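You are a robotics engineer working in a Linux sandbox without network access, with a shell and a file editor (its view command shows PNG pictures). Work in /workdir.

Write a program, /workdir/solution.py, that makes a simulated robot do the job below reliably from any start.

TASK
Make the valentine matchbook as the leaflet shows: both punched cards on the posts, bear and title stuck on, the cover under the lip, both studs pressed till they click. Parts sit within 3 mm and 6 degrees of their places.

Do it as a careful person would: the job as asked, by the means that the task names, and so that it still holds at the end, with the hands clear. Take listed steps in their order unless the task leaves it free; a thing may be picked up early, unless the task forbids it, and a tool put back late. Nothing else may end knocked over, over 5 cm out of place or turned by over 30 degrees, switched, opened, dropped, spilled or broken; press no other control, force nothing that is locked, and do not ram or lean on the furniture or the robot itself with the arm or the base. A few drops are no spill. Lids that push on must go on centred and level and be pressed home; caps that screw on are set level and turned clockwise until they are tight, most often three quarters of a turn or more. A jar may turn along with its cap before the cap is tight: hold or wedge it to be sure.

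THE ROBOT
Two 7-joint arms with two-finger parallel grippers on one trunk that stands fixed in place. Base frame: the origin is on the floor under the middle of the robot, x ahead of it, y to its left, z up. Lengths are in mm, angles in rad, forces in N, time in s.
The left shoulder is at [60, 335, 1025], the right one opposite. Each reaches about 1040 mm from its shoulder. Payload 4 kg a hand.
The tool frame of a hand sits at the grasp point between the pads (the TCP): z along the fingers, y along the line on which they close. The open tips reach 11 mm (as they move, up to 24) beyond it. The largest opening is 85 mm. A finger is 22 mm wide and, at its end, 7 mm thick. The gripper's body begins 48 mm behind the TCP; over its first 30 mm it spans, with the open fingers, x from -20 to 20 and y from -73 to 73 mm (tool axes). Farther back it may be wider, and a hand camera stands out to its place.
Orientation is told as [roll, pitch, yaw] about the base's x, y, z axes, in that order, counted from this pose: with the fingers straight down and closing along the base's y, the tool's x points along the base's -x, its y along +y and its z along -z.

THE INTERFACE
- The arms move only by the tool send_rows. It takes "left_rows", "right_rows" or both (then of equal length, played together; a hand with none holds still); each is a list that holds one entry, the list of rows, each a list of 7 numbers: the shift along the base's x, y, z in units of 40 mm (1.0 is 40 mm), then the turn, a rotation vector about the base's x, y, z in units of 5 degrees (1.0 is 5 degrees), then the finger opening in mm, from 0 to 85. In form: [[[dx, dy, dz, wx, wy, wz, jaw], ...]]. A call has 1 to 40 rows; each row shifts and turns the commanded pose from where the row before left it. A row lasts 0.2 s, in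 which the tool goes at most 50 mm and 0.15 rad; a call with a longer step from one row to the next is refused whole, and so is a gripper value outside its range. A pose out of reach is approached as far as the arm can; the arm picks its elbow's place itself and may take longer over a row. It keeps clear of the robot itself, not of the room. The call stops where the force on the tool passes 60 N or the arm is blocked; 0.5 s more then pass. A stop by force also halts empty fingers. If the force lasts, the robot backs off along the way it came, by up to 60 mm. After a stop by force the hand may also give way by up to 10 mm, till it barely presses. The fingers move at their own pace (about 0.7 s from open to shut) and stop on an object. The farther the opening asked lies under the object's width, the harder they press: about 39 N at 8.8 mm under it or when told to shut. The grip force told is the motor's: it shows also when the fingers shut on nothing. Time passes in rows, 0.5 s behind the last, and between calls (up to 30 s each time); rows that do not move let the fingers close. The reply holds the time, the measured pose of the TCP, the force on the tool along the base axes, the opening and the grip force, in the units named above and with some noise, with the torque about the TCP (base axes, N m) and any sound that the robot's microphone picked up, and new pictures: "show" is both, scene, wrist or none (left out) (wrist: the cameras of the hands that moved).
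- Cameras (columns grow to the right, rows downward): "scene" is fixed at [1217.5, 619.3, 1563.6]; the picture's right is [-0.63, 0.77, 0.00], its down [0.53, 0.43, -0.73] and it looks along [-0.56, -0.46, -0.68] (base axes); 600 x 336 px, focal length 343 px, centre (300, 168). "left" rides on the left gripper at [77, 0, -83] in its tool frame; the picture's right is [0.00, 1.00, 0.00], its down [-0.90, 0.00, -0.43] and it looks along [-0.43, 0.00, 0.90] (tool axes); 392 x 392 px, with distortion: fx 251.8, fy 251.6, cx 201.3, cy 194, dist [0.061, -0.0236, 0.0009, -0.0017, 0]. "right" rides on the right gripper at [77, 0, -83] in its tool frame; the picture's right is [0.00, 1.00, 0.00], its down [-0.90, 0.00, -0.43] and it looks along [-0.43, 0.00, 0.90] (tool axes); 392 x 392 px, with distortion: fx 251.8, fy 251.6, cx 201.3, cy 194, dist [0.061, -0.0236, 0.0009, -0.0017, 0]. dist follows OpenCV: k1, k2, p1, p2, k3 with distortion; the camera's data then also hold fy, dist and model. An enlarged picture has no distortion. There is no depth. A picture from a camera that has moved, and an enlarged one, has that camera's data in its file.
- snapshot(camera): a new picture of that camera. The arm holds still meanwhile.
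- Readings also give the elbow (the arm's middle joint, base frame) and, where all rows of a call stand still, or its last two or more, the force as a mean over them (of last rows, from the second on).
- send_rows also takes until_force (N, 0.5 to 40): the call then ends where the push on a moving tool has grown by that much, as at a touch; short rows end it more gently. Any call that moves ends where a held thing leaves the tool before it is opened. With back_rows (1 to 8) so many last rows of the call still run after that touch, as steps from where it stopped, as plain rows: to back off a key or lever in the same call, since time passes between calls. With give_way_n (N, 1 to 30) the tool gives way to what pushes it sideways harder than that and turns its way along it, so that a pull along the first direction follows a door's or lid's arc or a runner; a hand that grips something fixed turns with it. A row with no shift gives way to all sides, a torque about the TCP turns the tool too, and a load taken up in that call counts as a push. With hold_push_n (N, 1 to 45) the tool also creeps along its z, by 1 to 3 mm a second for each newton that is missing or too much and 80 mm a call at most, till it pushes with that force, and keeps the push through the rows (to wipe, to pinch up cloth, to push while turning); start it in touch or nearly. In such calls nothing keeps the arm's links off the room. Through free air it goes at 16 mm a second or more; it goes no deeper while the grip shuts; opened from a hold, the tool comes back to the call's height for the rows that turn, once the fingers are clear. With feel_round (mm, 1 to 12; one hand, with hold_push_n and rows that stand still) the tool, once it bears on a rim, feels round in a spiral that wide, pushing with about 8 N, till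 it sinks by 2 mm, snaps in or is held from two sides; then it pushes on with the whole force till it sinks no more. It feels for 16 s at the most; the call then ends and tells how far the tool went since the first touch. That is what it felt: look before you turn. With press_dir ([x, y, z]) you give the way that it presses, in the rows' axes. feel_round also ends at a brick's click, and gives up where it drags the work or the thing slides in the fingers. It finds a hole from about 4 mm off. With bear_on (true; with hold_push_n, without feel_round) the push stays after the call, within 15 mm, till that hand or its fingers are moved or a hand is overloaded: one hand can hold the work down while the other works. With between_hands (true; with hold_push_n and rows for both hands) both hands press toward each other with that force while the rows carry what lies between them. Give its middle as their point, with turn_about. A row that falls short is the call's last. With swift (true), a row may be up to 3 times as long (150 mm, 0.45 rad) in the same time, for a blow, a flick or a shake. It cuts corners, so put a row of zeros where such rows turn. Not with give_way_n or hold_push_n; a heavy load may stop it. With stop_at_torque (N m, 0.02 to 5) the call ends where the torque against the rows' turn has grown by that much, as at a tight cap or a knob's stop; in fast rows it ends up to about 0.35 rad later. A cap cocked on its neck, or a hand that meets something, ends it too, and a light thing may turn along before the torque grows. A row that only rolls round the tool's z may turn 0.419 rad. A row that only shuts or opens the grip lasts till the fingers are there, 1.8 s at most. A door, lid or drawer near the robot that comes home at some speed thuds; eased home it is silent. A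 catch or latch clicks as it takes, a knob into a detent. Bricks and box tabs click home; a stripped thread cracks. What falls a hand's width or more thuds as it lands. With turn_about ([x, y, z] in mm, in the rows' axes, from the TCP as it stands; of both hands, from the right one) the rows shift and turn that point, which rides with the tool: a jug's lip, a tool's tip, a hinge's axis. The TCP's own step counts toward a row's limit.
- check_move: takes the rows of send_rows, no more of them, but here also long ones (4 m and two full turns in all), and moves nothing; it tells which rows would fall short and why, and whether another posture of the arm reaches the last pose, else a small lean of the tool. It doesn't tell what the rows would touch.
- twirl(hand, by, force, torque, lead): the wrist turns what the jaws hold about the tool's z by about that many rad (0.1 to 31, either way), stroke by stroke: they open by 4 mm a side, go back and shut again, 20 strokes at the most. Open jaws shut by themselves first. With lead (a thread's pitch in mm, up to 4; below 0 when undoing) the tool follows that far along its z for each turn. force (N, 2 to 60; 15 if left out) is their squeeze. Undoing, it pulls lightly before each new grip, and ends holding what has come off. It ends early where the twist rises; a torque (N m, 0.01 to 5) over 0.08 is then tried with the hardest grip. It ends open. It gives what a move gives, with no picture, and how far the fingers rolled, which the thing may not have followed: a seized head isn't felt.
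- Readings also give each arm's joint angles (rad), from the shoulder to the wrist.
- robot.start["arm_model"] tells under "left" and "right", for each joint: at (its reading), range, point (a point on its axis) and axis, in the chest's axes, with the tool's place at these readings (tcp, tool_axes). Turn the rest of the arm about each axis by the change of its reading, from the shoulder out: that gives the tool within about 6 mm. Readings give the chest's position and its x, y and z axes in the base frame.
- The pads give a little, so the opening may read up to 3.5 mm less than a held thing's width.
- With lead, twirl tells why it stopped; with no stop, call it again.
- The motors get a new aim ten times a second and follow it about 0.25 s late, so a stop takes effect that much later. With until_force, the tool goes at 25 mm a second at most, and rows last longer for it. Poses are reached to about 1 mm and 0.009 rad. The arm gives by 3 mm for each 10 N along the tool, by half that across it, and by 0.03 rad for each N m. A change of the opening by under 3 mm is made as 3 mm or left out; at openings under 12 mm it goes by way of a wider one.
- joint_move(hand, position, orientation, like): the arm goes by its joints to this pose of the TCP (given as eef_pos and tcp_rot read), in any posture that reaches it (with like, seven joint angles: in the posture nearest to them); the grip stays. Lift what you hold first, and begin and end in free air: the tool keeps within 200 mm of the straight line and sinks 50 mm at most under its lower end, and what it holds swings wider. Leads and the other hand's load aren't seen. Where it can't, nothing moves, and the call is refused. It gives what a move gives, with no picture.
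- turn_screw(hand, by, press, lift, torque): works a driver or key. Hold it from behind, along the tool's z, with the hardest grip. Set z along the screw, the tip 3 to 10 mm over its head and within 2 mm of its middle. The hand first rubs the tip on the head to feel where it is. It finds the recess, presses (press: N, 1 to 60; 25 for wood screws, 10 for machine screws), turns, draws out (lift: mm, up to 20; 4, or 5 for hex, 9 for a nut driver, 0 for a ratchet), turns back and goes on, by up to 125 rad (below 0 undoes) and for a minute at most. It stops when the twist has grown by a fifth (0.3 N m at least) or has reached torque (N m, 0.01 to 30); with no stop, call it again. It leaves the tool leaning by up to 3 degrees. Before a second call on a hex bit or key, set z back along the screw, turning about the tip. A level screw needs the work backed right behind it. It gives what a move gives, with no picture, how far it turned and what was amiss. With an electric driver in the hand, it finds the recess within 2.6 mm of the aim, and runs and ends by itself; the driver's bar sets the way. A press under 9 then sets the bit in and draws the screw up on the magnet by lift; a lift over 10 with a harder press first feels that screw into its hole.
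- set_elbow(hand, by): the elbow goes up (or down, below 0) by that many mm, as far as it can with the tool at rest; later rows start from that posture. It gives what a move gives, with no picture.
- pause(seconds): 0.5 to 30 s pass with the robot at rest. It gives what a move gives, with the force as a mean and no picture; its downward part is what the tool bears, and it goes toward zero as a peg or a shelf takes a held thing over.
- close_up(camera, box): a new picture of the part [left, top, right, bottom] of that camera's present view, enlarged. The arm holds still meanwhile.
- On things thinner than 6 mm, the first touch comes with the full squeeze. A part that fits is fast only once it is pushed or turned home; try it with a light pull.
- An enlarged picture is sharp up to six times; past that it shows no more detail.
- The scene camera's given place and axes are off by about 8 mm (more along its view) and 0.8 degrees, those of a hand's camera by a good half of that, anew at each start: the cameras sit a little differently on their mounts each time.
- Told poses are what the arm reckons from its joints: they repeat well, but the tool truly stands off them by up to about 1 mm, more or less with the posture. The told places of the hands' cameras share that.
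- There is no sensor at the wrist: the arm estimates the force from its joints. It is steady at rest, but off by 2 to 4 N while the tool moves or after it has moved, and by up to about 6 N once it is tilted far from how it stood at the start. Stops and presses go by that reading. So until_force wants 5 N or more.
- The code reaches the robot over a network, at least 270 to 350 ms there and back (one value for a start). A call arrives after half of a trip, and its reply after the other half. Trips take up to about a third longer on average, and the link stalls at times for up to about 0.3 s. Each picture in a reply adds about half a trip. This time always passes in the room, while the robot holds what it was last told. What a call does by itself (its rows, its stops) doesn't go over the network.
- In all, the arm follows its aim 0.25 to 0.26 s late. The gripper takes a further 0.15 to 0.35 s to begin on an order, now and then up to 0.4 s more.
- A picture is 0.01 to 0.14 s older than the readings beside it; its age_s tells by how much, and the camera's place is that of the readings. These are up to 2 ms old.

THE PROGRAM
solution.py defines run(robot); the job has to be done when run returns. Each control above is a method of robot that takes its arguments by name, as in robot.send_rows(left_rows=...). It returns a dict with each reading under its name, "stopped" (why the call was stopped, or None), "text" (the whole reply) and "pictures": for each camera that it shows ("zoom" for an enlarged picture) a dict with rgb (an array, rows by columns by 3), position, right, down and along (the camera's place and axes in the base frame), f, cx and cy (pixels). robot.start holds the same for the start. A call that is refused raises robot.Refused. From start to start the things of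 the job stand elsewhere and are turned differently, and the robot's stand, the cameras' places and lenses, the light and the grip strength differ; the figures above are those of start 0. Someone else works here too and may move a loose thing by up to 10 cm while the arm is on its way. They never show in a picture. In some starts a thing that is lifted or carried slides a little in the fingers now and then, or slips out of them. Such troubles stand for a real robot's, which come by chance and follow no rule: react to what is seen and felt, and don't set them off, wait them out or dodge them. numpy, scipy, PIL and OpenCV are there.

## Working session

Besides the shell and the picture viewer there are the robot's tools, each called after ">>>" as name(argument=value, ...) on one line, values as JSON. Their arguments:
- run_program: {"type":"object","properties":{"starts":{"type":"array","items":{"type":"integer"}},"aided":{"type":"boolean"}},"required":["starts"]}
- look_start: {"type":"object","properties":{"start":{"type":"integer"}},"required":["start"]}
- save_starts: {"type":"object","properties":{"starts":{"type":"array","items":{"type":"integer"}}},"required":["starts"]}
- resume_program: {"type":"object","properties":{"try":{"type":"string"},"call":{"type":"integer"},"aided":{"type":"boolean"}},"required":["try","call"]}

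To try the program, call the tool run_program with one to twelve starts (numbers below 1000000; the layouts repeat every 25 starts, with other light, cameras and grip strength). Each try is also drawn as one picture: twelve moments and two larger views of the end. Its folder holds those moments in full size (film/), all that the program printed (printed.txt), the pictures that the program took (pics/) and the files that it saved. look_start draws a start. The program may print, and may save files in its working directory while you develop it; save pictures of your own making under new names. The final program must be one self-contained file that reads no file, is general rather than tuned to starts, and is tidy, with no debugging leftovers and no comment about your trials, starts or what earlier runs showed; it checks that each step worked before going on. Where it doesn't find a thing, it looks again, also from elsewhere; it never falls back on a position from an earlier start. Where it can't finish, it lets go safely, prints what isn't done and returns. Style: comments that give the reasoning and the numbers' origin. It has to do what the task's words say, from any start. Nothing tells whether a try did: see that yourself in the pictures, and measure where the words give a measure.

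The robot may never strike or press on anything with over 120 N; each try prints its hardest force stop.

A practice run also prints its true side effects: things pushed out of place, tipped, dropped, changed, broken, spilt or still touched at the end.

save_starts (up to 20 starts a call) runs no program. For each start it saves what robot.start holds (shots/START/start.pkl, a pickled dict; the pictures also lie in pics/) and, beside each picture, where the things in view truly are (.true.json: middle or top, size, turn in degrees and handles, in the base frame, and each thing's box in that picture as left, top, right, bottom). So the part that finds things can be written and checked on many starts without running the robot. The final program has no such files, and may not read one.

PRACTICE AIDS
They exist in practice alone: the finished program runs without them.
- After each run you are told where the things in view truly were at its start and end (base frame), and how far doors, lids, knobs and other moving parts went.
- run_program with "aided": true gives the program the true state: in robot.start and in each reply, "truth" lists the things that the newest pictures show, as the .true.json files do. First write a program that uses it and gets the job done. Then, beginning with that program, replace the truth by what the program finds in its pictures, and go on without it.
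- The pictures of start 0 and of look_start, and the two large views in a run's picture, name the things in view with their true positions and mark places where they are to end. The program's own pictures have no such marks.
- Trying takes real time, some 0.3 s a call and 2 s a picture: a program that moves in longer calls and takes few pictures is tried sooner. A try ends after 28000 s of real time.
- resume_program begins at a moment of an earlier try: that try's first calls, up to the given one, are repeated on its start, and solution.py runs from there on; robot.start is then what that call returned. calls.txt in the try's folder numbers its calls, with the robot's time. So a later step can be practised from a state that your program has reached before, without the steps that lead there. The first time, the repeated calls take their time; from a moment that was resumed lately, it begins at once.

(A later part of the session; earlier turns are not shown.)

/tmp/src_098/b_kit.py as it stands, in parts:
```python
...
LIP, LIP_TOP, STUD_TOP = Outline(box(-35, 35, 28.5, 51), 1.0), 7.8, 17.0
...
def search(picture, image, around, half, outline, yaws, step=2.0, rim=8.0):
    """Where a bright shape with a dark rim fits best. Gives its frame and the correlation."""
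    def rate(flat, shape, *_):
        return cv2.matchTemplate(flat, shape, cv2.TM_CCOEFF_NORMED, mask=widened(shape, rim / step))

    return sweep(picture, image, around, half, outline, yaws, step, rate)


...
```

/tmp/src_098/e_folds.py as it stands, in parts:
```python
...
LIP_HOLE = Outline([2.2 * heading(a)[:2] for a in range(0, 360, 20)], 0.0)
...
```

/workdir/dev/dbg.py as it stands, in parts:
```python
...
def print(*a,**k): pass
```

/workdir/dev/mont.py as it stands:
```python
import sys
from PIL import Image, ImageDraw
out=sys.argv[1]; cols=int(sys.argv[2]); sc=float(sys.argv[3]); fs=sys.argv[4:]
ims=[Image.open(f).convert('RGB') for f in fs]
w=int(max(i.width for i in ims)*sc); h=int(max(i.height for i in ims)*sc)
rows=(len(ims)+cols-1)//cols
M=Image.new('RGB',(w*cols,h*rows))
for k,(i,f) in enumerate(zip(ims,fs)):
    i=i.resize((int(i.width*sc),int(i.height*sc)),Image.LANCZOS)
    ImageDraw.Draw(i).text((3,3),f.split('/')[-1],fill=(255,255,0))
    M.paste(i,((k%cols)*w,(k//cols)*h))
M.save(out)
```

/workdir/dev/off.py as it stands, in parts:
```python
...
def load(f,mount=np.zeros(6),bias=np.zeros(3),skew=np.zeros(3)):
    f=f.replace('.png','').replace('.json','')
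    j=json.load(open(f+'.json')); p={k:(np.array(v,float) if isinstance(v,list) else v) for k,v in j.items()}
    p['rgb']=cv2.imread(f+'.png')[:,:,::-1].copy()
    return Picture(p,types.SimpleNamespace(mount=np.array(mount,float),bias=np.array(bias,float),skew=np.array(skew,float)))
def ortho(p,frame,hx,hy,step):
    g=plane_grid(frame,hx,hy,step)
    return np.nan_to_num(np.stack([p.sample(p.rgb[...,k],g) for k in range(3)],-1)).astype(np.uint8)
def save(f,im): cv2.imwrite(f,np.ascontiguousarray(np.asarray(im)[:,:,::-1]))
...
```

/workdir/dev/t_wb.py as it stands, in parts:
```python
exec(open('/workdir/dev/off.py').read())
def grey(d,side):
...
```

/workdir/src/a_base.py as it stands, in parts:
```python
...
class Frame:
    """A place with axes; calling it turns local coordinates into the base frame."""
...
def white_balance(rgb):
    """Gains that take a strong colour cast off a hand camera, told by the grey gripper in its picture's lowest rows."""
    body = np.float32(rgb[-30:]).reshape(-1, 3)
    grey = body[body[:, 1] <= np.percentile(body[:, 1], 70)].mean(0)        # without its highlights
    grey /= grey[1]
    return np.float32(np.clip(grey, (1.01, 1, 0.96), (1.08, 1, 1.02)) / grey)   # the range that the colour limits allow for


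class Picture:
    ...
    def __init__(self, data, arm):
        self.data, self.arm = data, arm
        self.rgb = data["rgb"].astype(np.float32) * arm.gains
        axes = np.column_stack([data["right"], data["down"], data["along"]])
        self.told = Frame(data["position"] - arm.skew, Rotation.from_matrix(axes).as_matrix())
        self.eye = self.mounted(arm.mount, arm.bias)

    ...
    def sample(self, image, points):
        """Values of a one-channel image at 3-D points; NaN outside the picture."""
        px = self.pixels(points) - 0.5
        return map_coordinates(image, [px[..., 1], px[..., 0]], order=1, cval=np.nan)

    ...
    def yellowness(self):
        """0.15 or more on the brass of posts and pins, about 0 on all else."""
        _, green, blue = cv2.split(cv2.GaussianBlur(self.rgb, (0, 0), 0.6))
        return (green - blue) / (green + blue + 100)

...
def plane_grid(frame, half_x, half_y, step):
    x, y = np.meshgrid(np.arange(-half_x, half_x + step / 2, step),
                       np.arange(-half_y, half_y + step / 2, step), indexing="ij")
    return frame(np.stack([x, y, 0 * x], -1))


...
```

>>> run_program(starts=[186,167,200,201,202,203,204,205,206,207,208,209])

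```text
start 186: the program ran to its end; ended at 905 s after 423 calls; force stops 0; side effects: none; picture: runs/098_start186/film.png
truly, at the start (base frame, mm): blue punched card middle [725.0, 105.0, 771.0], turned 178.0 degrees; pink punched card middle [725.0, -325.0, 771.0], turned -178.0 degrees; padded bear sticker middle [630.0, 88.0, 771.0], turned 180.0 degrees; padded title sticker middle [630.0, -345.0, 771.0], turned 180.0 degrees; red press stud middle [769.0, -140.0, 766.0], turned 17.0 degrees; red press stud middle [609.0, -65.0, 766.0], turned -20.0 degrees; matchbook wrap front cover middle [690.0, -183.0, 768.0], turned to -0.0 degrees (shut 90.0, open 0.0); matchbook wrap spine middle [690.0, -136.0, 768.0], turned to -0.0 degrees (shut 90.0, open 0.0); grey project board middle [685.0, -110.0, 760.0], turned -90.0 degrees; matchbook leaflet middle [663.0, 400.0, 883.0], turned -93.0 degrees; matchbook wrap middle [690.0, -80.0, 768.0], turned 180.0 degrees; matchbook wrap lip middle [690.0, -9.0, 768.0], turned to 0.0 degrees (shut 90.0, open 0.0); matchbook wrap foot fold middle [690.0, -24.0, 768.0], turned to 0.0 degrees (shut 90.0, open 0.0)
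truly, at the end (base frame, mm): blue punched card middle [694.0, -78.0, 770.0], turned 180.0 degrees; padded bear sticker middle [693.0, -88.0, 773.0], turned 179.0 degrees; padded title sticker middle [694.0, -115.0, 777.0], turned 179.0 degrees; red press stud middle [712.0, -36.0, 780.0], turned -22.0 degrees; matchbook leaflet middle [663.0, 400.0, 883.0], turned -93.0 degrees
truly, parts that move: matchbook wrap front cover turns from 90 (shut) to 0 (open) degrees: -0 at the start, -0.1 to 101 on the way, 99.2 at the end; matchbook wrap spine turns from 90 (shut) to 0 (open) degrees: -0 at the start, -1.7 to 118.9 on the way, 80.2 at the end; matchbook wrap lip turns from 90 (shut) to 0 (open) degrees: 0 at the start, 0 to 95.7 on the way, 76.5 at the end; matchbook wrap foot fold turns from 90 (shut) to 0 (open) degrees: 0 at the start, -1.2 to 116.3 on the way, 101.4 at the end
trouble: something slipped out of the right hand

start 167: the program ran to its end; ended at 815 s after 382 calls; force stops 0; side effects: none; picture: runs/098_start167/film.png
truly, at the start (base frame, mm): blue punched card middle [675.0, 155.0, 771.0], turned 178.0 degrees; pink punched card middle [675.0, -275.0, 771.0], turned -178.0 degrees; padded bear sticker middle [580.0, 138.0, 771.0], turned 180.0 degrees; padded title sticker middle [580.0, -295.0, 771.0], turned 180.0 degrees; red press stud middle [521.0, -173.0, 758.0], turned -173.0 degrees; red press stud middle [585.0, -190.0, 765.0], turned 88.0 degrees; matchbook wrap front cover middle [640.0, -133.0, 768.0], turned to -0.0 degrees (shut 90.0, open 0.0); matchbook wrap spine middle [640.0, -86.0, 768.0], turned to -0.0 degrees (shut 90.0, open 0.0); grey project board middle [635.0, -60.0, 760.0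], turned -90.0 degrees; matchbook wrap middle [640.0, -30.0, 768.0], turned 180.0 degrees; matchbook wrap foot fold middle [640.0, 26.0, 768.0], turned to 0.0 degrees (shut 90.0, open 0.0); matchbook wrap lip middle [640.0, 41.0, 768.0], turned to 0.0 degrees (shut 90.0, open 0.0); matchbook leaflet middle [610.0, 484.0, 883.0], turned -90.0 degrees; floral card scrap middle [836.0, -204.0, 756.0], turned -92.0 degrees
truly, at the end (base frame, mm): blue punched card middle [640.0, -29.0, 770.0], turned -179.0 degrees; padded bear sticker middle [640.0, -38.0, 773.0], turned 180.0 degrees; padded title sticker middle [639.0, -65.0, 777.0], turned -180.0 degrees; matchbook leaflet middle [610.0, 484.0, 883.0], turned -90.0 degrees
truly, parts that move: matchbook wrap front cover turns from 90 (shut) to 0 (open) degrees: -0 at the start, -0 to 96.1 on the way, 91.8 at the end; matchbook wrap spine turns from 90 (shut) to 0 (open) degrees: -0 at the start, -2.2 to 117.9 on the way, 87.7 at the end; matchbook wrap foot fold turns from 90 (shut) to 0 (open) degrees: 0 at the start, 0 to 116.8 on the way, 101.2 at the end; matchbook wrap lip turns from 90 (shut) to 0 (open) degrees: 0 at the start, 0 to 88.3 on the way, 76.6 at the end

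start 200: the program ran to its end; ended at 834 s after 387 calls; force stops 0; side effects: none; picture: runs/098_start200/film.png
truly, at the start (base frame, mm): blue punched card middle [675.0, 155.0, 771.0], turned 178.0 degrees; pink punched card middle [675.0, -275.0, 771.0], turned -178.0 degrees; padded bear sticker middle [580.0, 138.0, 771.0], turned 180.0 degrees; padded title sticker middle [580.0, -295.0, 771.0], turned 180.0 degrees; red press stud middle [496.0, -331.0, 757.0], turned -90.0 degrees; red press stud middle [743.0, -141.0, 758.0], turned -2.0 degrees; matchbook wrap front cover middle [640.0, -133.0, 768.0], turned to -0.0 degrees (shut 90.0, open 0.0); matchbook wrap spine middle [640.0, -86.0, 768.0], turned to -0.0 degrees (shut 90.0, open 0.0); grey project board middle [635.0, -60.0, 760.0], turned -90.0 degrees; matchbook wrap middle [640.0, -30.0, 768.0], turned 180.0 degrees; matchbook leaflet middle [635.0, 478.0, 883.0], turned -95.0 degrees; matchbook wrap lip middle [640.0, 41.0, 768.0], turned to 0.0 degrees (shut 90.0, open 0.0); matchbook wrap foot fold middle [640.0, 26.0, 768.0], turned to 0.0 degrees (shut 90.0, open 0.0); floral card scrap middle [836.0, -204.0, 756.0], turned -92.0 degrees
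truly, at the end (base frame, mm): blue punched card middle [641.0, -29.0, 770.0], turned -180.0 degrees; padded bear sticker middle [642.0, -38.0, 773.0], turned 180.0 degrees; padded title sticker middle [641.0, -67.0, 777.0], turned 179.0 degrees; red press stud middle [624.0, 12.0, 780.0], turned 74.0 degrees; matchbook leaflet middle [635.0, 478.0, 883.0], turned -95.0 degrees
truly, parts that move: matchbook wrap front cover turns from 90 (shut) to 0 (open) degrees: -0 at the start, -0.7 to 96.6 on the way, 94.5 at the end; matchbook wrap spine turns from 90 (shut) to 0 (open) degrees: -0 at the start, -1.9 to 119.7 on the way, 85 at the end; matchbook wrap lip turns from 90 (shut) to 0 (open) degrees: 0 at the start, -0.6 to 94.7 on the way, 76.8 at the end; matchbook wrap foot fold turns from 90 (shut) to 0 (open) degrees: 0 at the start, -0.6 to 119 on the way, 101.1 at the end

start 201: the program ran to its end; ended at 1459 s after 674 calls; force stops 0; side effects: none; picture: runs/098_start201/film.png
truly, at the start (base frame, mm): blue punched card middle [675.0, 155.0, 771.0], turned 178.0 degrees; pink punched card middle [675.0, -275.0, 771.0], turned -178.0 degrees; padded bear sticker middle [580.0, 139.0, 771.0], turned -180.0 degrees; padded title sticker middle [580.0, -295.0, 771.0], turned -180.0 degrees; red press stud middle [588.0, 52.0, 766.0], turned -38.0 degrees; red press stud middle [722.0, -56.0, 766.0], turned 81.0 degrees; matchbook leaflet middle [633.0, 479.0, 883.0], turned -95.0 degrees; cream library card middle [832.0, 415.0, 750.0], turned -93.0 degrees; pink library card middle [835.0, 335.0, 750.0], turned -86.0 degrees; blue library card middle [835.0, 495.0, 750.0], turned -88.0 degrees; matchbook wrap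 front cover middle [640.0, -133.0, 768.0], turned to -0.0 degrees (shut 90.0, open 0.0); matchbook wrap spine middle [640.0, -85.0, 768.0], turned to -0.0 degrees (shut 90.0, open 0.0); purple library card middle [832.0, 575.0, 750.0], turned -95.0 degrees; matchbook wrap middle [640.0, -30.0, 768.0], turned -180.0 degrees; grey project board middle [635.0, -60.0, 760.0], turned -90.0 degrees; matchbook wrap lip middle [640.0, 41.0, 768.0], turned to 0.0 degrees (shut 90.0, open 0.0)
truly, at the end (base frame, mm): blue punched card middle [641.0, -23.0, 770.0], turned 180.0 degrees; pink punched card middle [641.0, -23.0, 771.0], turned 180.0 degrees; padded bear sticker middle [640.0, -33.0, 773.0], turned 179.0 degrees; padded title sticker middle [581.0, -295.0, 771.0], turned 180.0 degrees; red press stud middle [564.0, -237.0, 773.0], turned -168.0 degrees; matchbook leaflet middle [633.0, 479.0, 883.0], turned -95.0 degrees
truly, parts that move: matchbook wrap front cover turns from 90 (shut) to 0 (open) degrees: -0 at the start, -0 to 96.1 on the way, 53.9 at the end; matchbook wrap spine turns from 90 (shut) to 0 (open) degrees: -0 at the start, -2.1 to 118.4 on the way, 40.7 at the end; matchbook wrap lip turns from 90 (shut) to 0 (open) degrees: 0 at the start, 0 to 108.4 on the way, 63.9 at the end; matchbook wrap foot fold turns from 90 (shut) to 0 (open) degrees: 0 at the start, 0 to 115.1 on the way, 42.6 at the end
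trouble: something slipped out of the right hand
trouble: a post's mouth is not to be seen
trouble: a post's mouth is not to be seen
trouble: a post's mouth is not to be seen
trouble: something slipped out of the right hand
trouble: a post's mouth is not to be seen
trouble: a post's mouth is not to be seen
trouble: a post's mouth is not to be seen
trouble: a post's mouth is not to be seen
trouble: a post's mouth is not to be seen
trouble: a post's mouth is not to be seen
trouble: a post's mouth is not to be seen
stopped: gave up after 12 tries
not done: pressing the first stud in
not done: pressing the second stud in
not done: sticking the title on

start 202: the program ran to its end; ended at 798 s after 366 calls; force stops 0; side effects: none; picture: runs/098_start202/film.png
truly, at the start (base frame, mm): blue punched card middle [725.0, 155.0, 771.0], turned 178.0 degrees; pink punched card middle [725.0, -275.0, 771.0], turned -178.0 degrees; padded bear sticker middle [630.0, 138.0, 771.0], turned 180.0 degrees; padded title sticker middle [630.0, -295.0, 771.0], turned 180.0 degrees; red press stud middle [571.0, -313.0, 758.0], turned -37.0 degrees; red press stud middle [774.0, -146.0, 766.0], turned -28.0 degrees; matchbook wrap front cover middle [690.0, -133.0, 768.0], turned to -0.0 degrees (shut 90.0, open 0.0); matchbook leaflet middle [668.0, 481.0, 883.0], turned -88.0 degrees; matchbook wrap spine middle [690.0, -86.0, 768.0], turned to -0.0 degrees (shut 90.0, open 0.0); grey project board middle [685.0, -60.0, 760.0], turned -90.0 degrees; matchbook wrap middle [690.0, -30.0, 768.0], turned 180.0 degrees; matchbook wrap foot fold middle [690.0, 26.0, 768.0], turned to 0.0 degrees (shut 90.0, open 0.0)
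truly, at the end (base frame, mm): padded title sticker middle [693.0, -64.0, 777.0], turned -180.0 degrees; matchbook leaflet middle [668.0, 481.0, 883.0], turned -88.0 degrees
truly, parts that move: matchbook wrap front cover turns from 90 (shut) to 0 (open) degrees: -0 at the start, -0.9 to 95.9 on the way, 91.7 at the end; matchbook wrap spine turns from 90 (shut) to 0 (open) degrees: -0 at the start, -1.4 to 119.2 on the way, 87.8 at the end; matchbook wrap foot fold turns from 90 (shut) to 0 (open) degrees: 0 at the start, 0 to 116.2 on the way, 101.1 at the end; matchbook wrap lip turns from 90 (shut) to 0 (open) degrees: 0 at the start, 0 to 96 on the way, 76.9 at the end; heart matchbook cover turns from 0 (shut) to 165 (open) degrees: -0 at the start, -0 to -0 on the way, -0 at the end

start 203: the program ran to its end; ended at 770 s after 370 calls; force stops 0; side effects: none; picture: runs/098_start203/film.png
truly, at the start (base frame, mm): blue punched card middle [725.0, 205.0, 771.0], turned 178.0 degrees; pink punched card middle [725.0, -225.0, 771.0], turned -178.0 degrees; padded bear sticker middle [630.0, 188.0, 771.0], turned 180.0 degrees; padded title sticker middle [630.0, -245.0, 771.0], turned 180.0 degrees; red press stud middle [618.0, 60.0, 766.0], turned -164.0 degrees; red press stud middle [748.0, -58.0, 766.0], turned 66.0 degrees; matchbook leaflet middle [710.0, 557.0, 883.0], turned -90.0 degrees
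truly, at the end (base frame, mm): blue punched card middle [691.0, 25.0, 770.0], turned -180.0 degrees; padded bear sticker middle [691.0, 15.0, 773.0], turned 179.0 degrees; padded title sticker middle [691.0, -13.0, 777.0], turned 180.0 degrees; red press stud middle [673.0, 66.0, 780.0], turned -166.0 degrees; red press stud middle [709.0, 66.0, 780.0], turned 66.0 degrees; matchbook leaflet middle [710.0, 557.0, 883.0], turned -90.0 degrees
truly, parts that move: matchbook wrap spine turns from 90 (shut) to 0 (open) degrees: -0 at the start, -1.1 to 119 on the way, 86.7 at the end; matchbook wrap front cover turns from 90 (shut) to 0 (open) degrees: -0 at the start, -0 to 95 on the way, 92.8 at the end; matchbook wrap foot fold turns from 90 (shut) to 0 (open) degrees: 0 at the start, 0 to 117.2 on the way, 101.2 at the end; matchbook wrap lip turns from 90 (shut) to 0 (open) degrees: 0 at the start, -3.4 to 95.6 on the way, 76.7 at the end

start 204: the program ran to its end; ended at 762 s after 361 calls; force stops 0; side effects: none; picture: runs/098_start204/film.png
truly, at the start (base frame, mm): blue punched card middle [725.0, 105.0, 771.0], turned 178.0 degrees; pink punched card middle [725.0, -325.0, 771.0], turned -178.0 degrees; padded bear sticker middle [630.0, 88.0, 771.0], turned 180.0 degrees; padded title sticker middle [630.0, -345.0, 771.0], turned 180.0 degrees; red press stud middle [773.0, -144.0, 766.0], turned 110.0 degrees; red press stud middle [587.0, -185.0, 766.0], turned -156.0 degrees; matchbook leaflet middle [682.0, 408.0, 883.0], turned -93.0 degrees; matchbook wrap front cover middle [690.0, -183.0, 768.0], turned to -0.0 degrees (shut 90.0, open 0.0); matchbook wrap spine middle [690.0, -136.0, 768.0], turned to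 -0.0 degrees (shut 90.0, open 0.0); matchbook wrap lip middle [690.0, -9.0, 768.0], turned to 0.0 degrees (shut 90.0, open 0.0); matchbook wrap foot fold middle [690.0, -24.0, 768.0], turned to 0.0 degrees (shut 90.0, open 0.0); grey project board middle [685.0, -110.0, 760.0], turned -90.0 degrees; matchbook wrap middle [690.0, -80.0, 768.0], turned 180.0 degrees
truly, at the end (base frame, mm): blue punched card middle [693.0, -78.0, 770.0], turned 180.0 degrees; padded bear sticker middle [692.0, -87.0, 773.0], turned 179.0 degrees; padded title sticker middle [692.0, -114.0, 777.0], turned 180.0 degrees; red press stud middle [711.0, -36.0, 780.0], turned 110.0 degrees; matchbook leaflet middle [682.0, 408.0, 883.0], turned -93.0 degrees
truly, parts that move: matchbook wrap front cover turns from 90 (shut) to 0 (open) degrees: -0 at the start, -0 to 96.4 on the way, 91.1 at the end; matchbook wrap spine turns from 90 (shut) to 0 (open) degrees: -0 at the start, -2 to 118.2 on the way, 88.4 at the end; matchbook wrap lip turns from 90 (shut) to 0 (open) degrees: 0 at the start, -0.8 to 94.5 on the way, 76.6 at the end; matchbook wrap foot fold turns from 90 (shut) to 0 (open) degrees: 0 at the start, 0 to 117.4 on the way, 101.3 at the end

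start 205: the program ran to its end; ended at 818 s after 385 calls; force stops 0; side effects: none; picture: runs/098_start205/film.png
truly, at the start (base frame, mm): blue punched card middle [675.0, 105.0, 771.0], turned 178.0 degrees; pink punched card middle [675.0, -325.0, 771.0], turned -178.0 degrees; padded bear sticker middle [580.0, 88.0, 771.0], turned 180.0 degrees; padded title sticker middle [580.0, -345.0, 771.0], turned 180.0 degrees; red press stud middle [562.0, -80.0, 766.0], turned -27.0 degrees; red press stud middle [588.0, -216.0, 766.0], turned -161.0 degrees; matchbook leaflet middle [636.0, 398.0, 883.0], turned -97.0 degrees; matchbook wrap spine middle [640.0, -136.0, 768.0], turned to -0.0 degrees (shut 90.0, open 0.0); matchbook wrap front cover middle [640.0, -183.0, 768.0], turned to -0.0 degrees (shut 90.0, open 0.0); matchbook wrap middle [640.0, -80.0, 768.0], turned 180.0 degrees; grey project board middle [635.0, -110.0, 760.0], turned -90.0 degrees; matchbook wrap foot fold middle [640.0, -24.0, 768.0], turned to 0.0 degrees (shut 90.0, open 0.0); matchbook wrap lip middle [640.0, -9.0, 768.0], turned to 0.0 degrees (shut 90.0, open 0.0)
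truly, at the end (base frame, mm): blue punched card middle [641.0, -77.0, 770.0], turned 179.0 degrees; padded bear sticker middle [641.0, -85.0, 773.0], turned 179.0 degrees; padded title sticker middle [642.0, -113.0, 777.0], turned 179.0 degrees; matchbook leaflet middle [636.0, 398.0, 883.0], turned -97.0 degrees
truly, parts that move: matchbook wrap spine turns from 90 (shut) to 0 (open) degrees: -0 at the start, -2.2 to 118.2 on the way, 87.7 at the end; matchbook wrap front cover turns from 90 (shut) to 0 (open) degrees: -0 at the start, -0.1 to 95.8 on the way, 91.8 at the end; matchbook wrap foot fold turns from 90 (shut) to 0 (open) degrees: 0 at the start, -0.4 to 116.4 on the way, 97.5 at the end; matchbook wrap lip turns from 90 (shut) to 0 (open) degrees: 0 at the start, 0 to 98.5 on the way, 80.8 at the end
trouble: something slipped out of the right hand

start 206: the program ran to its end; ended at 791 s after 369 calls; force stops 0; side effects: none; picture: runs/098_start206/film.png
truly, at the start (base frame, mm): blue punched card middle [725.0, 155.0, 771.0], turned 178.0 degrees; pink punched card middle [725.0, -275.0, 771.0], turned -178.0 degrees; padded bear sticker middle [630.0, 138.0, 771.0], turned 180.0 degrees; padded title sticker middle [630.0, -295.0, 771.0], turned 180.0 degrees; red press stud middle [754.0, -8.0, 766.0], turned -18.0 degrees; red press stud middle [783.0, -214.0, 766.0], turned 63.0 degrees; matchbook leaflet middle [686.0, 461.0, 883.0], turned -83.0 degrees; matchbook wrap lip middle [690.0, 41.0, 768.0], turned to 0.0 degrees (shut 90.0, open 0.0)
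truly, at the end (base frame, mm): blue punched card middle [692.0, -28.0, 770.0], turned 179.0 degrees; padded bear sticker middle [692.0, -37.0, 773.0], turned 178.0 degrees; padded title sticker middle [692.0, -65.0, 777.0], turned 179.0 degrees; red press stud middle [675.0, 14.0, 780.0], turned -18.0 degrees; matchbook leaflet middle [686.0, 461.0, 883.0], turned -83.0 degrees
truly, parts that move: matchbook wrap lip turns from 90 (shut) to 0 (open) degrees: 0 at the start, -0.4 to 88.3 on the way, 76.6 at the end; matchbook wrap spine turns from 90 (shut) to 0 (open) degrees: -0 at the start, -1.1 to 119 on the way, 89.1 at the end; matchbook wrap front cover turns from 90 (shut) to 0 (open) degrees: -0 at the start, -0 to 95.1 on the way, 90.4 at the end; matchbook wrap foot fold turns from 90 (shut) to 0 (open) degrees: 0 at the start, 0 to 117.6 on the way, 101.3 at the end

start 207: the program ran to its end; ended at 945 s after 449 calls; force stops 0; side effects: none; picture: runs/098_start207/film.png
truly, at the start (base frame, mm): blue punched card middle [725.0, 105.0, 771.0], turned 178.0 degrees; pink punched card middle [725.0, -325.0, 771.0], turned -178.0 degrees; padded bear sticker middle [630.0, 89.0, 771.0], turned -180.0 degrees; padded title sticker middle [630.0, -345.0, 771.0], turned -180.0 degrees; red press stud middle [568.0, 30.0, 758.0], turned -79.0 degrees; red press stud middle [609.0, -179.0, 766.0], turned -145.0 degrees; matchbook wrap spine middle [690.0, -135.0, 768.0], turned to -0.0 degrees (shut 90.0, open 0.0); matchbook wrap front cover middle [690.0, -183.0, 768.0], turned to -0.0 degrees (shut 90.0, open 0.0); matchbook wrap middle [690.0, -80.0, 768.0], turned -180.0 degrees; grey project board middle [685.0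, -110.0, 760.0], turned -90.0 degrees; matchbook wrap foot fold middle [690.0, -24.0, 768.0], turned to 0.0 degrees (shut 90.0, open 0.0); matchbook wrap lip middle [690.0, -9.0, 768.0], turned to 0.0 degrees (shut 90.0, open 0.0); matchbook leaflet middle [668.0, 439.0, 883.0], turned -91.0 degrees
truly, at the end (base frame, mm): blue punched card middle [693.0, -79.0, 770.0], turned -180.0 degrees; padded bear sticker middle [694.0, -87.0, 773.0], turned 179.0 degrees; padded title sticker middle [694.0, -116.0, 777.0], turned -180.0 degrees; red press stud middle [711.0, -38.0, 780.0], turned -50.0 degrees; matchbook leaflet middle [668.0, 439.0, 883.0], turned -91.0 degrees
truly, parts that move: matchbook wrap spine turns from 90 (shut) to 0 (open) degrees: -0 at the start, -1.5 to 118.1 on the way, 89.3 at the end; matchbook wrap front cover turns from 90 (shut) to 0 (open) degrees: -0 at the start, -0 to 95.3 on the way, 90.2 at the end; matchbook wrap foot fold turns from 90 (shut) to 0 (open) degrees: 0 at the start, -1.4 to 113.1 on the way, 101 at the end; matchbook wrap lip turns from 90 (shut) to 0 (open) degrees: 0 at the start, 0 to 94.8 on the way, 77 at the end
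trouble: something slipped out of the right hand
trouble: something slipped out of the right hand

start 208: the program ran to its end; ended at 898 s after 402 calls; force stops 0; side effects: none; picture: runs/098_start208/film.png
truly, at the start (base frame, mm): blue punched card middle [675.0, 205.0, 771.0], turned 178.0 degrees; pink punched card middle [675.0, -225.0, 771.0], turned -178.0 degrees; padded bear sticker middle [580.0, 188.0, 771.0], turned 180.0 degrees; padded title sticker middle [580.0, -245.0, 771.0], turned 180.0 degrees; red press stud middle [750.0, 113.0, 758.0], turned -97.0 degrees; red press stud middle [727.0, -226.0, 766.0], turned -27.0 degrees; matchbook leaflet middle [643.0, 542.0, 883.0], turned -87.0 degrees; matchbook wrap lip middle [640.0, 91.0, 768.0], turned to 0.0 degrees (shut 90.0, open 0.0); matchbook wrap spine middle [640.0, -36.0, 768.0], turned to -0.0 degrees (shut 90.0, open 0.0); matchbook wrap foot fold middle [640.0, 76.0, 768.0], turned to 0.0 degrees (shut 90.0, open 0.0); matchbook wrap front cover middle [640.0, -83.0, 768.0], turned to -0.0 degrees (shut 90.0, open 0.0); matchbook wrap middle [640.0, 20.0, 768.0], turned 180.0 degrees; grey project board middle [635.0, -10.0, 760.0], turned -90.0 degrees
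truly, at the end (base frame, mm): blue punched card middle [639.0, 22.0, 770.0], turned 180.0 degrees; padded bear sticker middle [639.0, 12.0, 773.0], turned 179.0 degrees; padded title sticker middle [640.0, -16.0, 777.0], turned -180.0 degrees; matchbook leaflet middle [643.0, 542.0, 883.0], turned -87.0 degrees
truly, parts that move: matchbook wrap lip turns from 90 (shut) to 0 (open) degrees: 0 at the start, 0 to 86.5 on the way, 76.3 at the end; matchbook wrap spine turns from 90 (shut) to 0 (open) degrees: -0 at the start, -1.6 to 119.2 on the way, 88.6 at the end; matchbook wrap foot fold turns from 90 (shut) to 0 (open) degrees: 0 at the start, 0 to 116.8 on the way, 101.5 at the end; matchbook wrap front cover turns from 90 (shut) to 0 (open) degrees: -0 at the start, -0 to 96.1 on the way, 90.9 at the end

start 209: the program ran to its end; ended at 792 s after 375 calls; force stops 0; side effects: none; picture: runs/098_start209/film.png
truly, at the start (base frame, mm): blue punched card middle [725.0, 155.0, 771.0], turned 178.0 degrees; pink punched card middle [725.0, -275.0, 771.0], turned -178.0 degrees; padded bear sticker middle [630.0, 138.0, 771.0], turned 180.0 degrees; padded title sticker middle [630.0, -295.0, 771.0], turned 180.0 degrees; red press stud middle [575.0, -262.0, 758.0], turned 89.0 degrees; red press stud middle [576.0, 52.0, 758.0], turned -87.0 degrees; matchbook wrap lip middle [690.0, 41.0, 768.0], turned to 0.0 degrees (shut 90.0, open 0.0); matchbook wrap foot fold middle [690.0, 26.0, 768.0], turned to 0.0 degrees (shut 90.0, open 0.0); matchbook leaflet middle [677.0, 492.0, 883.0], turned -91.0 degrees; matchbook wrap front cover middle [690.0, -133.0, 768.0], turned to -0.0 degrees (shut 90.0, open 0.0); matchbook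 wrap middle [690.0, -30.0, 768.0], turned 180.0 degrees; matchbook wrap spine middle [690.0, -86.0, 768.0], turned to -0.0 degrees (shut 90.0, open 0.0); grey project board middle [685.0, -60.0, 760.0], turned -90.0 degrees
truly, at the end (base frame, mm): blue punched card middle [691.0, -28.0, 770.0], turned 180.0 degrees; padded bear sticker middle [690.0, -38.0, 773.0], turned 179.0 degrees; padded title sticker middle [690.0, -66.0, 777.0], turned 180.0 degrees; red press stud middle [673.0, 13.0, 780.0], turned -13.0 degrees; matchbook leaflet middle [677.0, 492.0, 883.0], turned -91.0 degrees
truly, parts that move: matchbook wrap lip turns from 90 (shut) to 0 (open) degrees: 0 at the start, 0 to 94.9 on the way, 76.8 at the end; matchbook wrap foot fold turns from 90 (shut) to 0 (open) degrees: 0 at the start, 0 to 117.2 on the way, 101.1 at the end; matchbook wrap front cover turns from 90 (shut) to 0 (open) degrees: -0 at the start, -1.8 to 95.9 on the way, 94.3 at the end; matchbook wrap spine turns from 90 (shut) to 0 (open) degrees: -0 at the start, -1.2 to 119.3 on the way, 85.2 at the end
```

```bash
cd /workdir; d=runs/098_start201/pics; L=$(ls $d/*_zoom.png | awk -F/ '{n=substr($NF,1,3)+0; if(n>=250 && n<=480) print}' | head -30); python3 dev/mont.py /tmp/m.png 6 0.66 $L; L=$(for d in runs/098_*; do ls $d/pics/*_zoom.png | tail -2 | head -1; done); python3 dev/mont.py /tmp/m2.png 6 0.66 $L
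```

```text
(no output)
```

View /tmp/m.png

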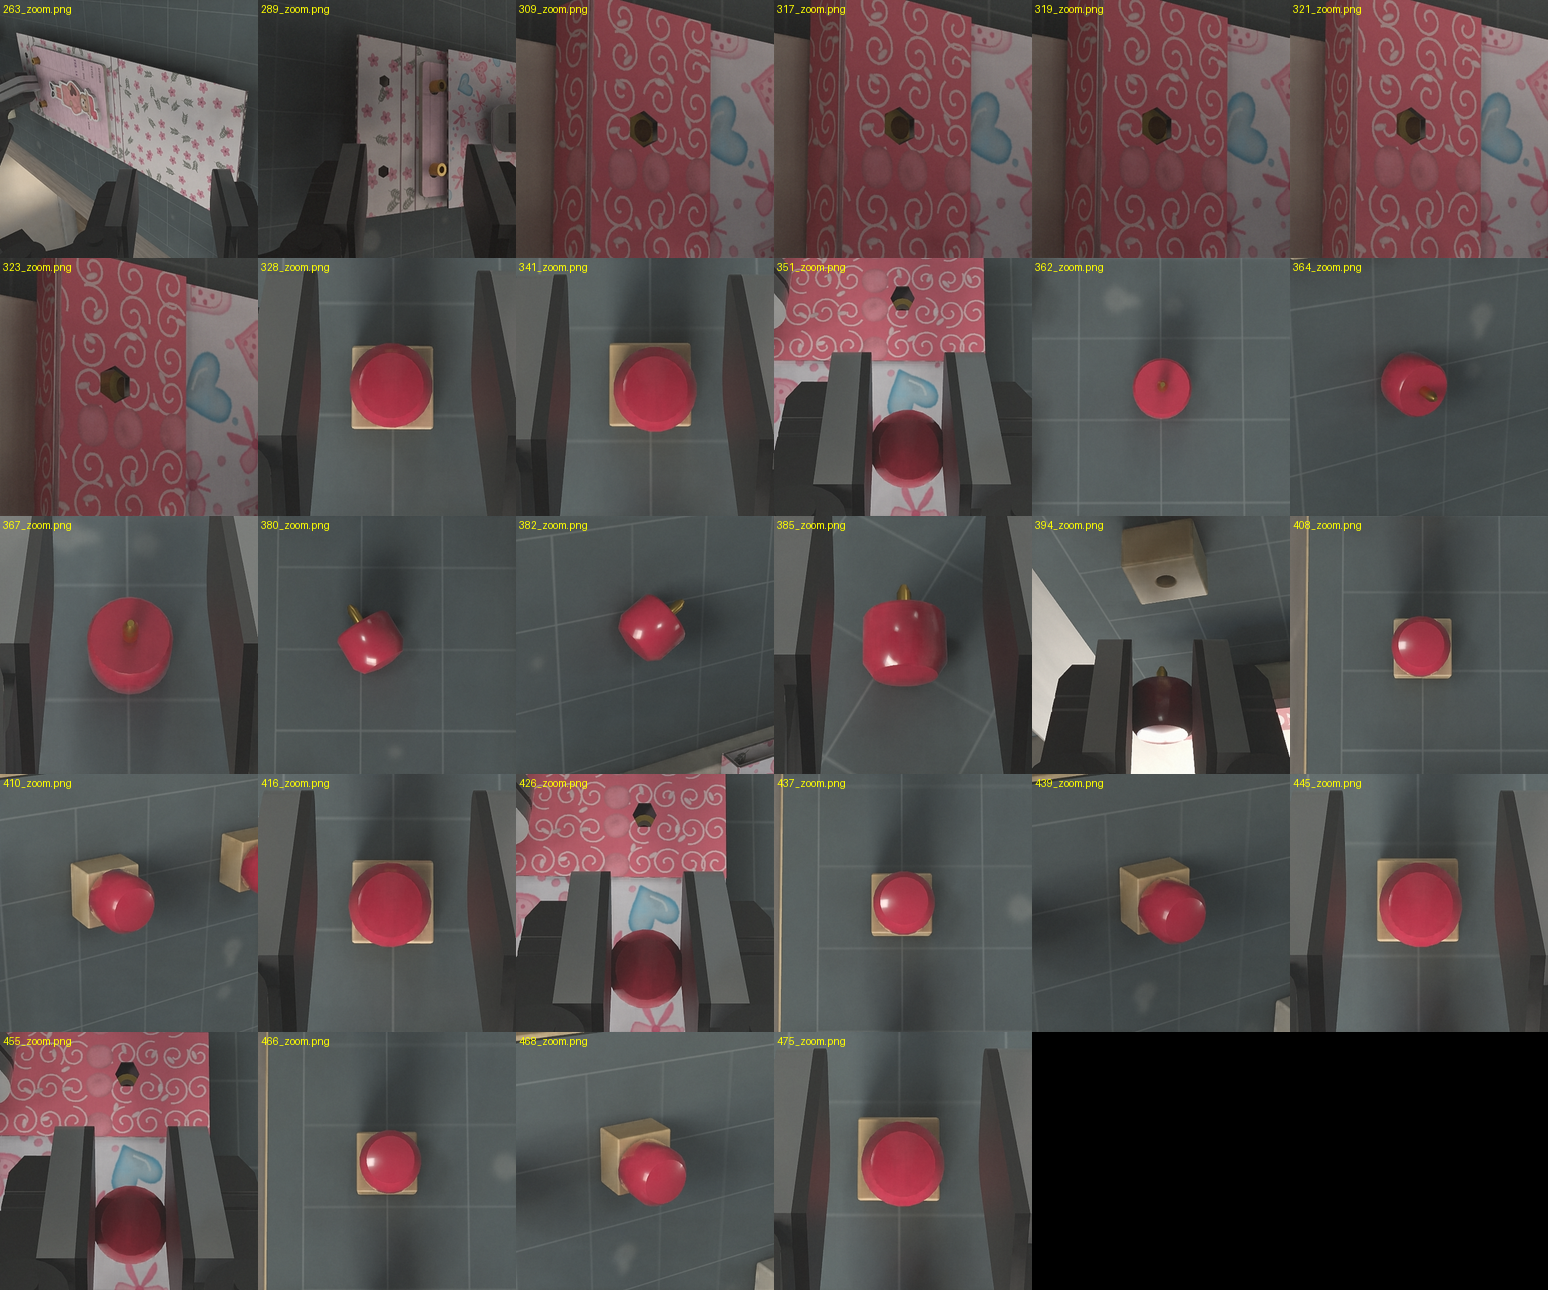

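View /tmp/m2.png

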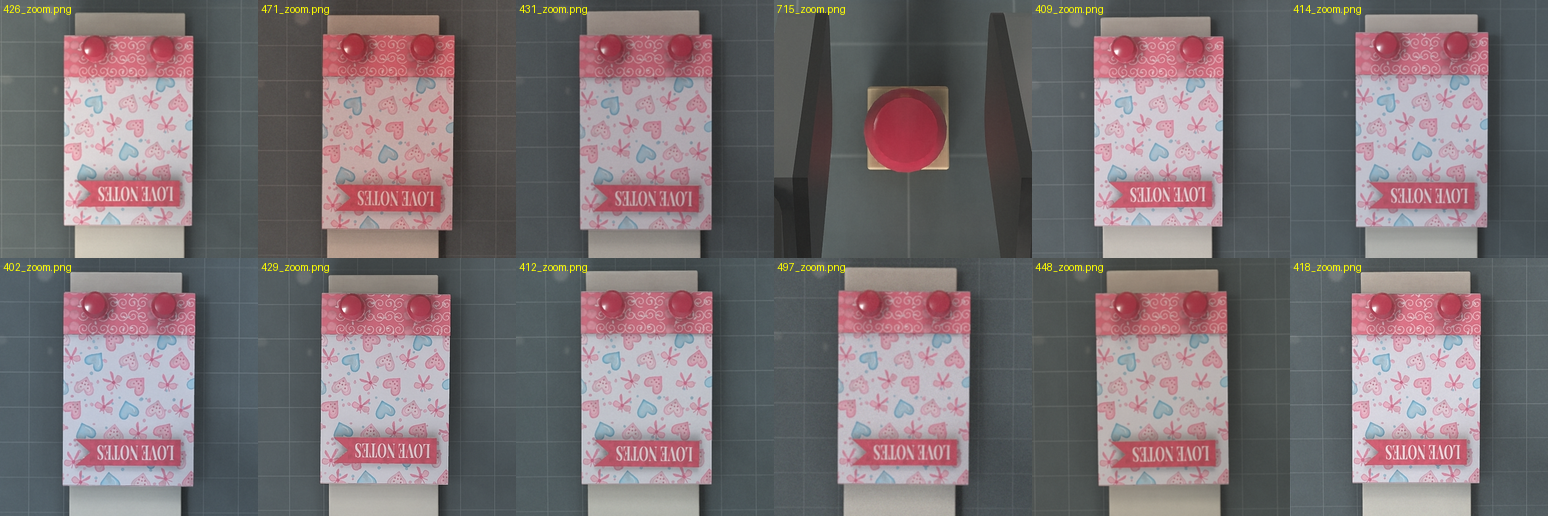

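```bash
cd /workdir && sed -i 's/types.SimpleNamespace(mount=np.array(mount,float)/types.SimpleNamespace(gains=np.float32(1),mount=np.array(mount,float)/' dev/off.py && cat > dev/t_lip.py <<'P'
exec(open('/workdir/dev/off.py').read())
from multiprocessing import Pool
def one(d):
    out=[]; gains=white_balance(cv2.imread(d+'/pics/000_left.png')[...,::-1])
    F=[f for f in sorted(glob.glob(d+'/pics/*_zoom.png')) if int(f.split('/')[-1][:3])>280]
    for f in F:
        im=cv2.imread(f)[...,::-1].astype(float)
        red=lambda a:np.median((a[...,0]-a[...,1])/(a[...,0]+a[...,1]+20))
        if im.shape[:2]!=(392,392) or min(red(im[40:120,150:240]),red(im[280:380,150:240]),red(im[170:230,120:160]))<.14 or red(im[150:380,345:390])>.14 or red(im[150:380,0:25])>.2: continue
        p=load(f); j=json.load(open(f[:-4]+'.json')); raw=p.rgb; p.rgb=p.rgb*gains
        ray=np.array(j['along'])+np.array(j['right'])*(196-j['cx'])/j['f']+np.array(j['down'])*(196-j['cy'])/j['f']
        e=np.array(j['position']); around=Frame(e+ray*(768+LIP_TOP-e[2])/ray[2],np.eye(3))
        darkness=-np.minimum(p.red(),1.8*p.rgb[...,2])
        hole,score=search(p,darkness,around,(2,8),LIP_HOLE,[0],.25,2.5)
        if score<.5: continue
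        grid=plane_grid(hole,.5,2.5,.1)
        y=p.sample(p.yellowness(),grid).mean(0)
        lipred=np.nanmedian(p.sample(p.red(),plane_grid(hole,6,5,.5)))
        err=lambda b:round(-1.8-(np.argmax([*b,True])/10-2.5),1)
        p2=load(f); y0=p2.sample(p2.yellowness(),grid).mean(0)
        p2.rgb=p.rgb*np.float32(170/lipred); y2=p2.sample(p2.yellowness(),grid).mean(0)
        t=np.ascontiguousarray(np.clip(ortho(p2,hole,4,4,.0833),0,255)); cv2.putText(t,f'{d[-3:]} {err(y>.065)} {err(y2>.065)}',(1,10),0,.35,(255,255,0))
        out.append((f'{d[14:17]}/{d[-3:]} red {lipred:.0f} max {y0.max():.3f} {y.max():.3f} {y2.max():.3f} err {err(y0>.065)} {err(y>.065)} {err(y2>.065)}',t))
    return out
R=sum(Pool(6).map(one,sorted(glob.glob('/workdir/runs/09[4678]_*'))),[])
print('\n'.join(s for s,t in R))
ims=[t for *_,t in R]
while len(ims)%15: ims.append(0*ims[0])
save('/tmp/m.png',np.vstack([np.hstack(ims[i:i+15]) for i in range(0,len(ims),15)]))
P
python3 dev/t_lip.py
```

```text
094/165 red 143 max 0.121 0.121 0.131 err -0.3 -0.3 -0.3
094/166 red 173 max 0.161 0.159 0.158 err 0.1 0.1 0.1
094/167 red 158 max 0.129 0.126 0.131 err 0.3 0.3 0.3
094/168 red 157 max 0.114 0.114 0.118 err -1.2 -1.2 -1.2
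094/169 red 178 max 0.129 0.132 0.129 err -0.6 -0.6 -0.6
094/170 red 157 max 0.129 0.129 0.134 err -0.9 -0.9 -0.9
094/171 red 165 max 0.120 0.120 0.122 err 0.1 0.1 0.2
094/172 red 174 max 0.135 0.135 0.134 err -0.4 -0.4 -0.4
094/173 red 156 max 0.136 0.136 0.142 err -0.5 -0.5 -0.5
094/174 red 151 max 0.145 0.144 0.151 err -0.3 -0.3 -0.3
094/175 red 175 max 0.160 0.160 0.158 err 0.3 0.3 0.3
094/176 red 135 max 0.134 0.134 0.149 err -2.8 -2.8 -0.6
094/176 red 135 max 0.134 0.134 0.148 err -0.8 -0.8 -0.4
096/177 red 175 max 0.160 0.157 0.155 err -1.3 -1.3 -1.3
096/178 red 197 max 0.131 0.131 0.122 err 0.5 0.5 0.4
096/179 red 166 max 0.135 0.135 0.137 err -0.3 -0.3 -0.3
096/180 red 194 max 0.129 0.129 0.122 err -0.3 -0.3 -0.3
096/181 red 219 max 0.165 0.161 0.143 err -0.4 -0.5 -0.5
096/182 red 205 max 0.157 0.157 0.144 err 0.3 0.3 0.2
096/183 red 167 max 0.139 0.138 0.139 err 0.2 0.2 0.2
096/184 red 170 max 0.150 0.150 0.150 err -0.3 -0.3 -0.3
096/185 red 181 max 0.141 0.140 0.136 err 0.3 0.3 0.3
096/186 red 173 max 0.134 0.134 0.133 err -0.6 -0.6 -0.6
096/187 red 170 max 0.128 0.128 0.128 err 0.2 0.2 0.2
096/192 red 146 max 0.122 0.120 0.130 err -0.3 -0.3 -0.2
097/186 red 171 max 0.136 0.136 0.135 err -0.3 -0.3 -0.3
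097/188 red 148 max 0.122 0.122 0.130 err 0.2 0.2 0.2
097/189 red 169 max 0.135 0.135 0.135 err 0.3 0.3 0.3
097/190 red 173 max 0.146 0.146 0.145 err -0.2 -0.2 -0.2
097/191 red 176 max 0.140 0.140 0.138 err 0.2 0.2 0.2
097/193 red 202 max 0.145 0.145 0.134 err -0.1 -0.1 -0.1
097/194 red 181 max 0.138 0.126 0.123 err -0.2 -0.2 -0.2
097/195 red 150 max 0.115 0.115 0.122 err -0.2 -0.2 -0.2
097/196 red 190 max 0.128 0.128 0.121 err -0.6 -0.6 -0.6
097/197 red 181 max 0.130 0.130 0.127 err 0.2 0.2 0.2
097/198 red 163 max 0.146 0.146 0.148 err 0.2 0.2 0.2
097/199 red 223 max 0.147 0.147 0.131 err -0.2 -0.2 -0.3
098/167 red 154 max 0.119 0.117 0.122 err -0.5 -0.5 -0.5
098/186 red 172 max 0.135 0.135 0.134 err 0.1 0.1 0.1
098/200 red 177 max 0.140 0.140 0.138 err 0.2 0.2 0.2
098/201 red 119 max 0.121 0.114 0.135 err -3.6 -3.6 -0.6
098/201 red 115 max 0.123 0.116 0.140 err -3.2 -3.3 -0.4
098/201 red 110 max 0.119 0.112 0.139 err -3.4 -3.4 -1.9
098/201 red 134 max 0.126 0.119 0.133 err -2.8 -2.8 -2.8
098/201 red 125 max 0.121 0.114 0.132 err -1.4 -1.5 -1.3
098/202 red 168 max 0.159 0.159 0.160 err 0.3 0.3 0.3
098/203 red 183 max 0.142 0.142 0.138 err 0.2 0.2 0.2
098/204 red 172 max 0.131 0.131 0.131 err -0.3 -0.3 -0.3
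098/205 red 177 max 0.152 0.152 0.149 err -0.2 -0.2 -0.2
098/206 red 195 max 0.147 0.147 0.138 err -0.6 -0.6 -0.6
098/207 red 166 max 0.130 0.130 0.131 err 0.2 0.2 0.2
098/208 red 155 max 0.120 0.119 0.124 err -1.0 -1.0 -1.0
098/209 red 177 max 0.141 0.141 0.139 err 0.1 0.1 0.1
```

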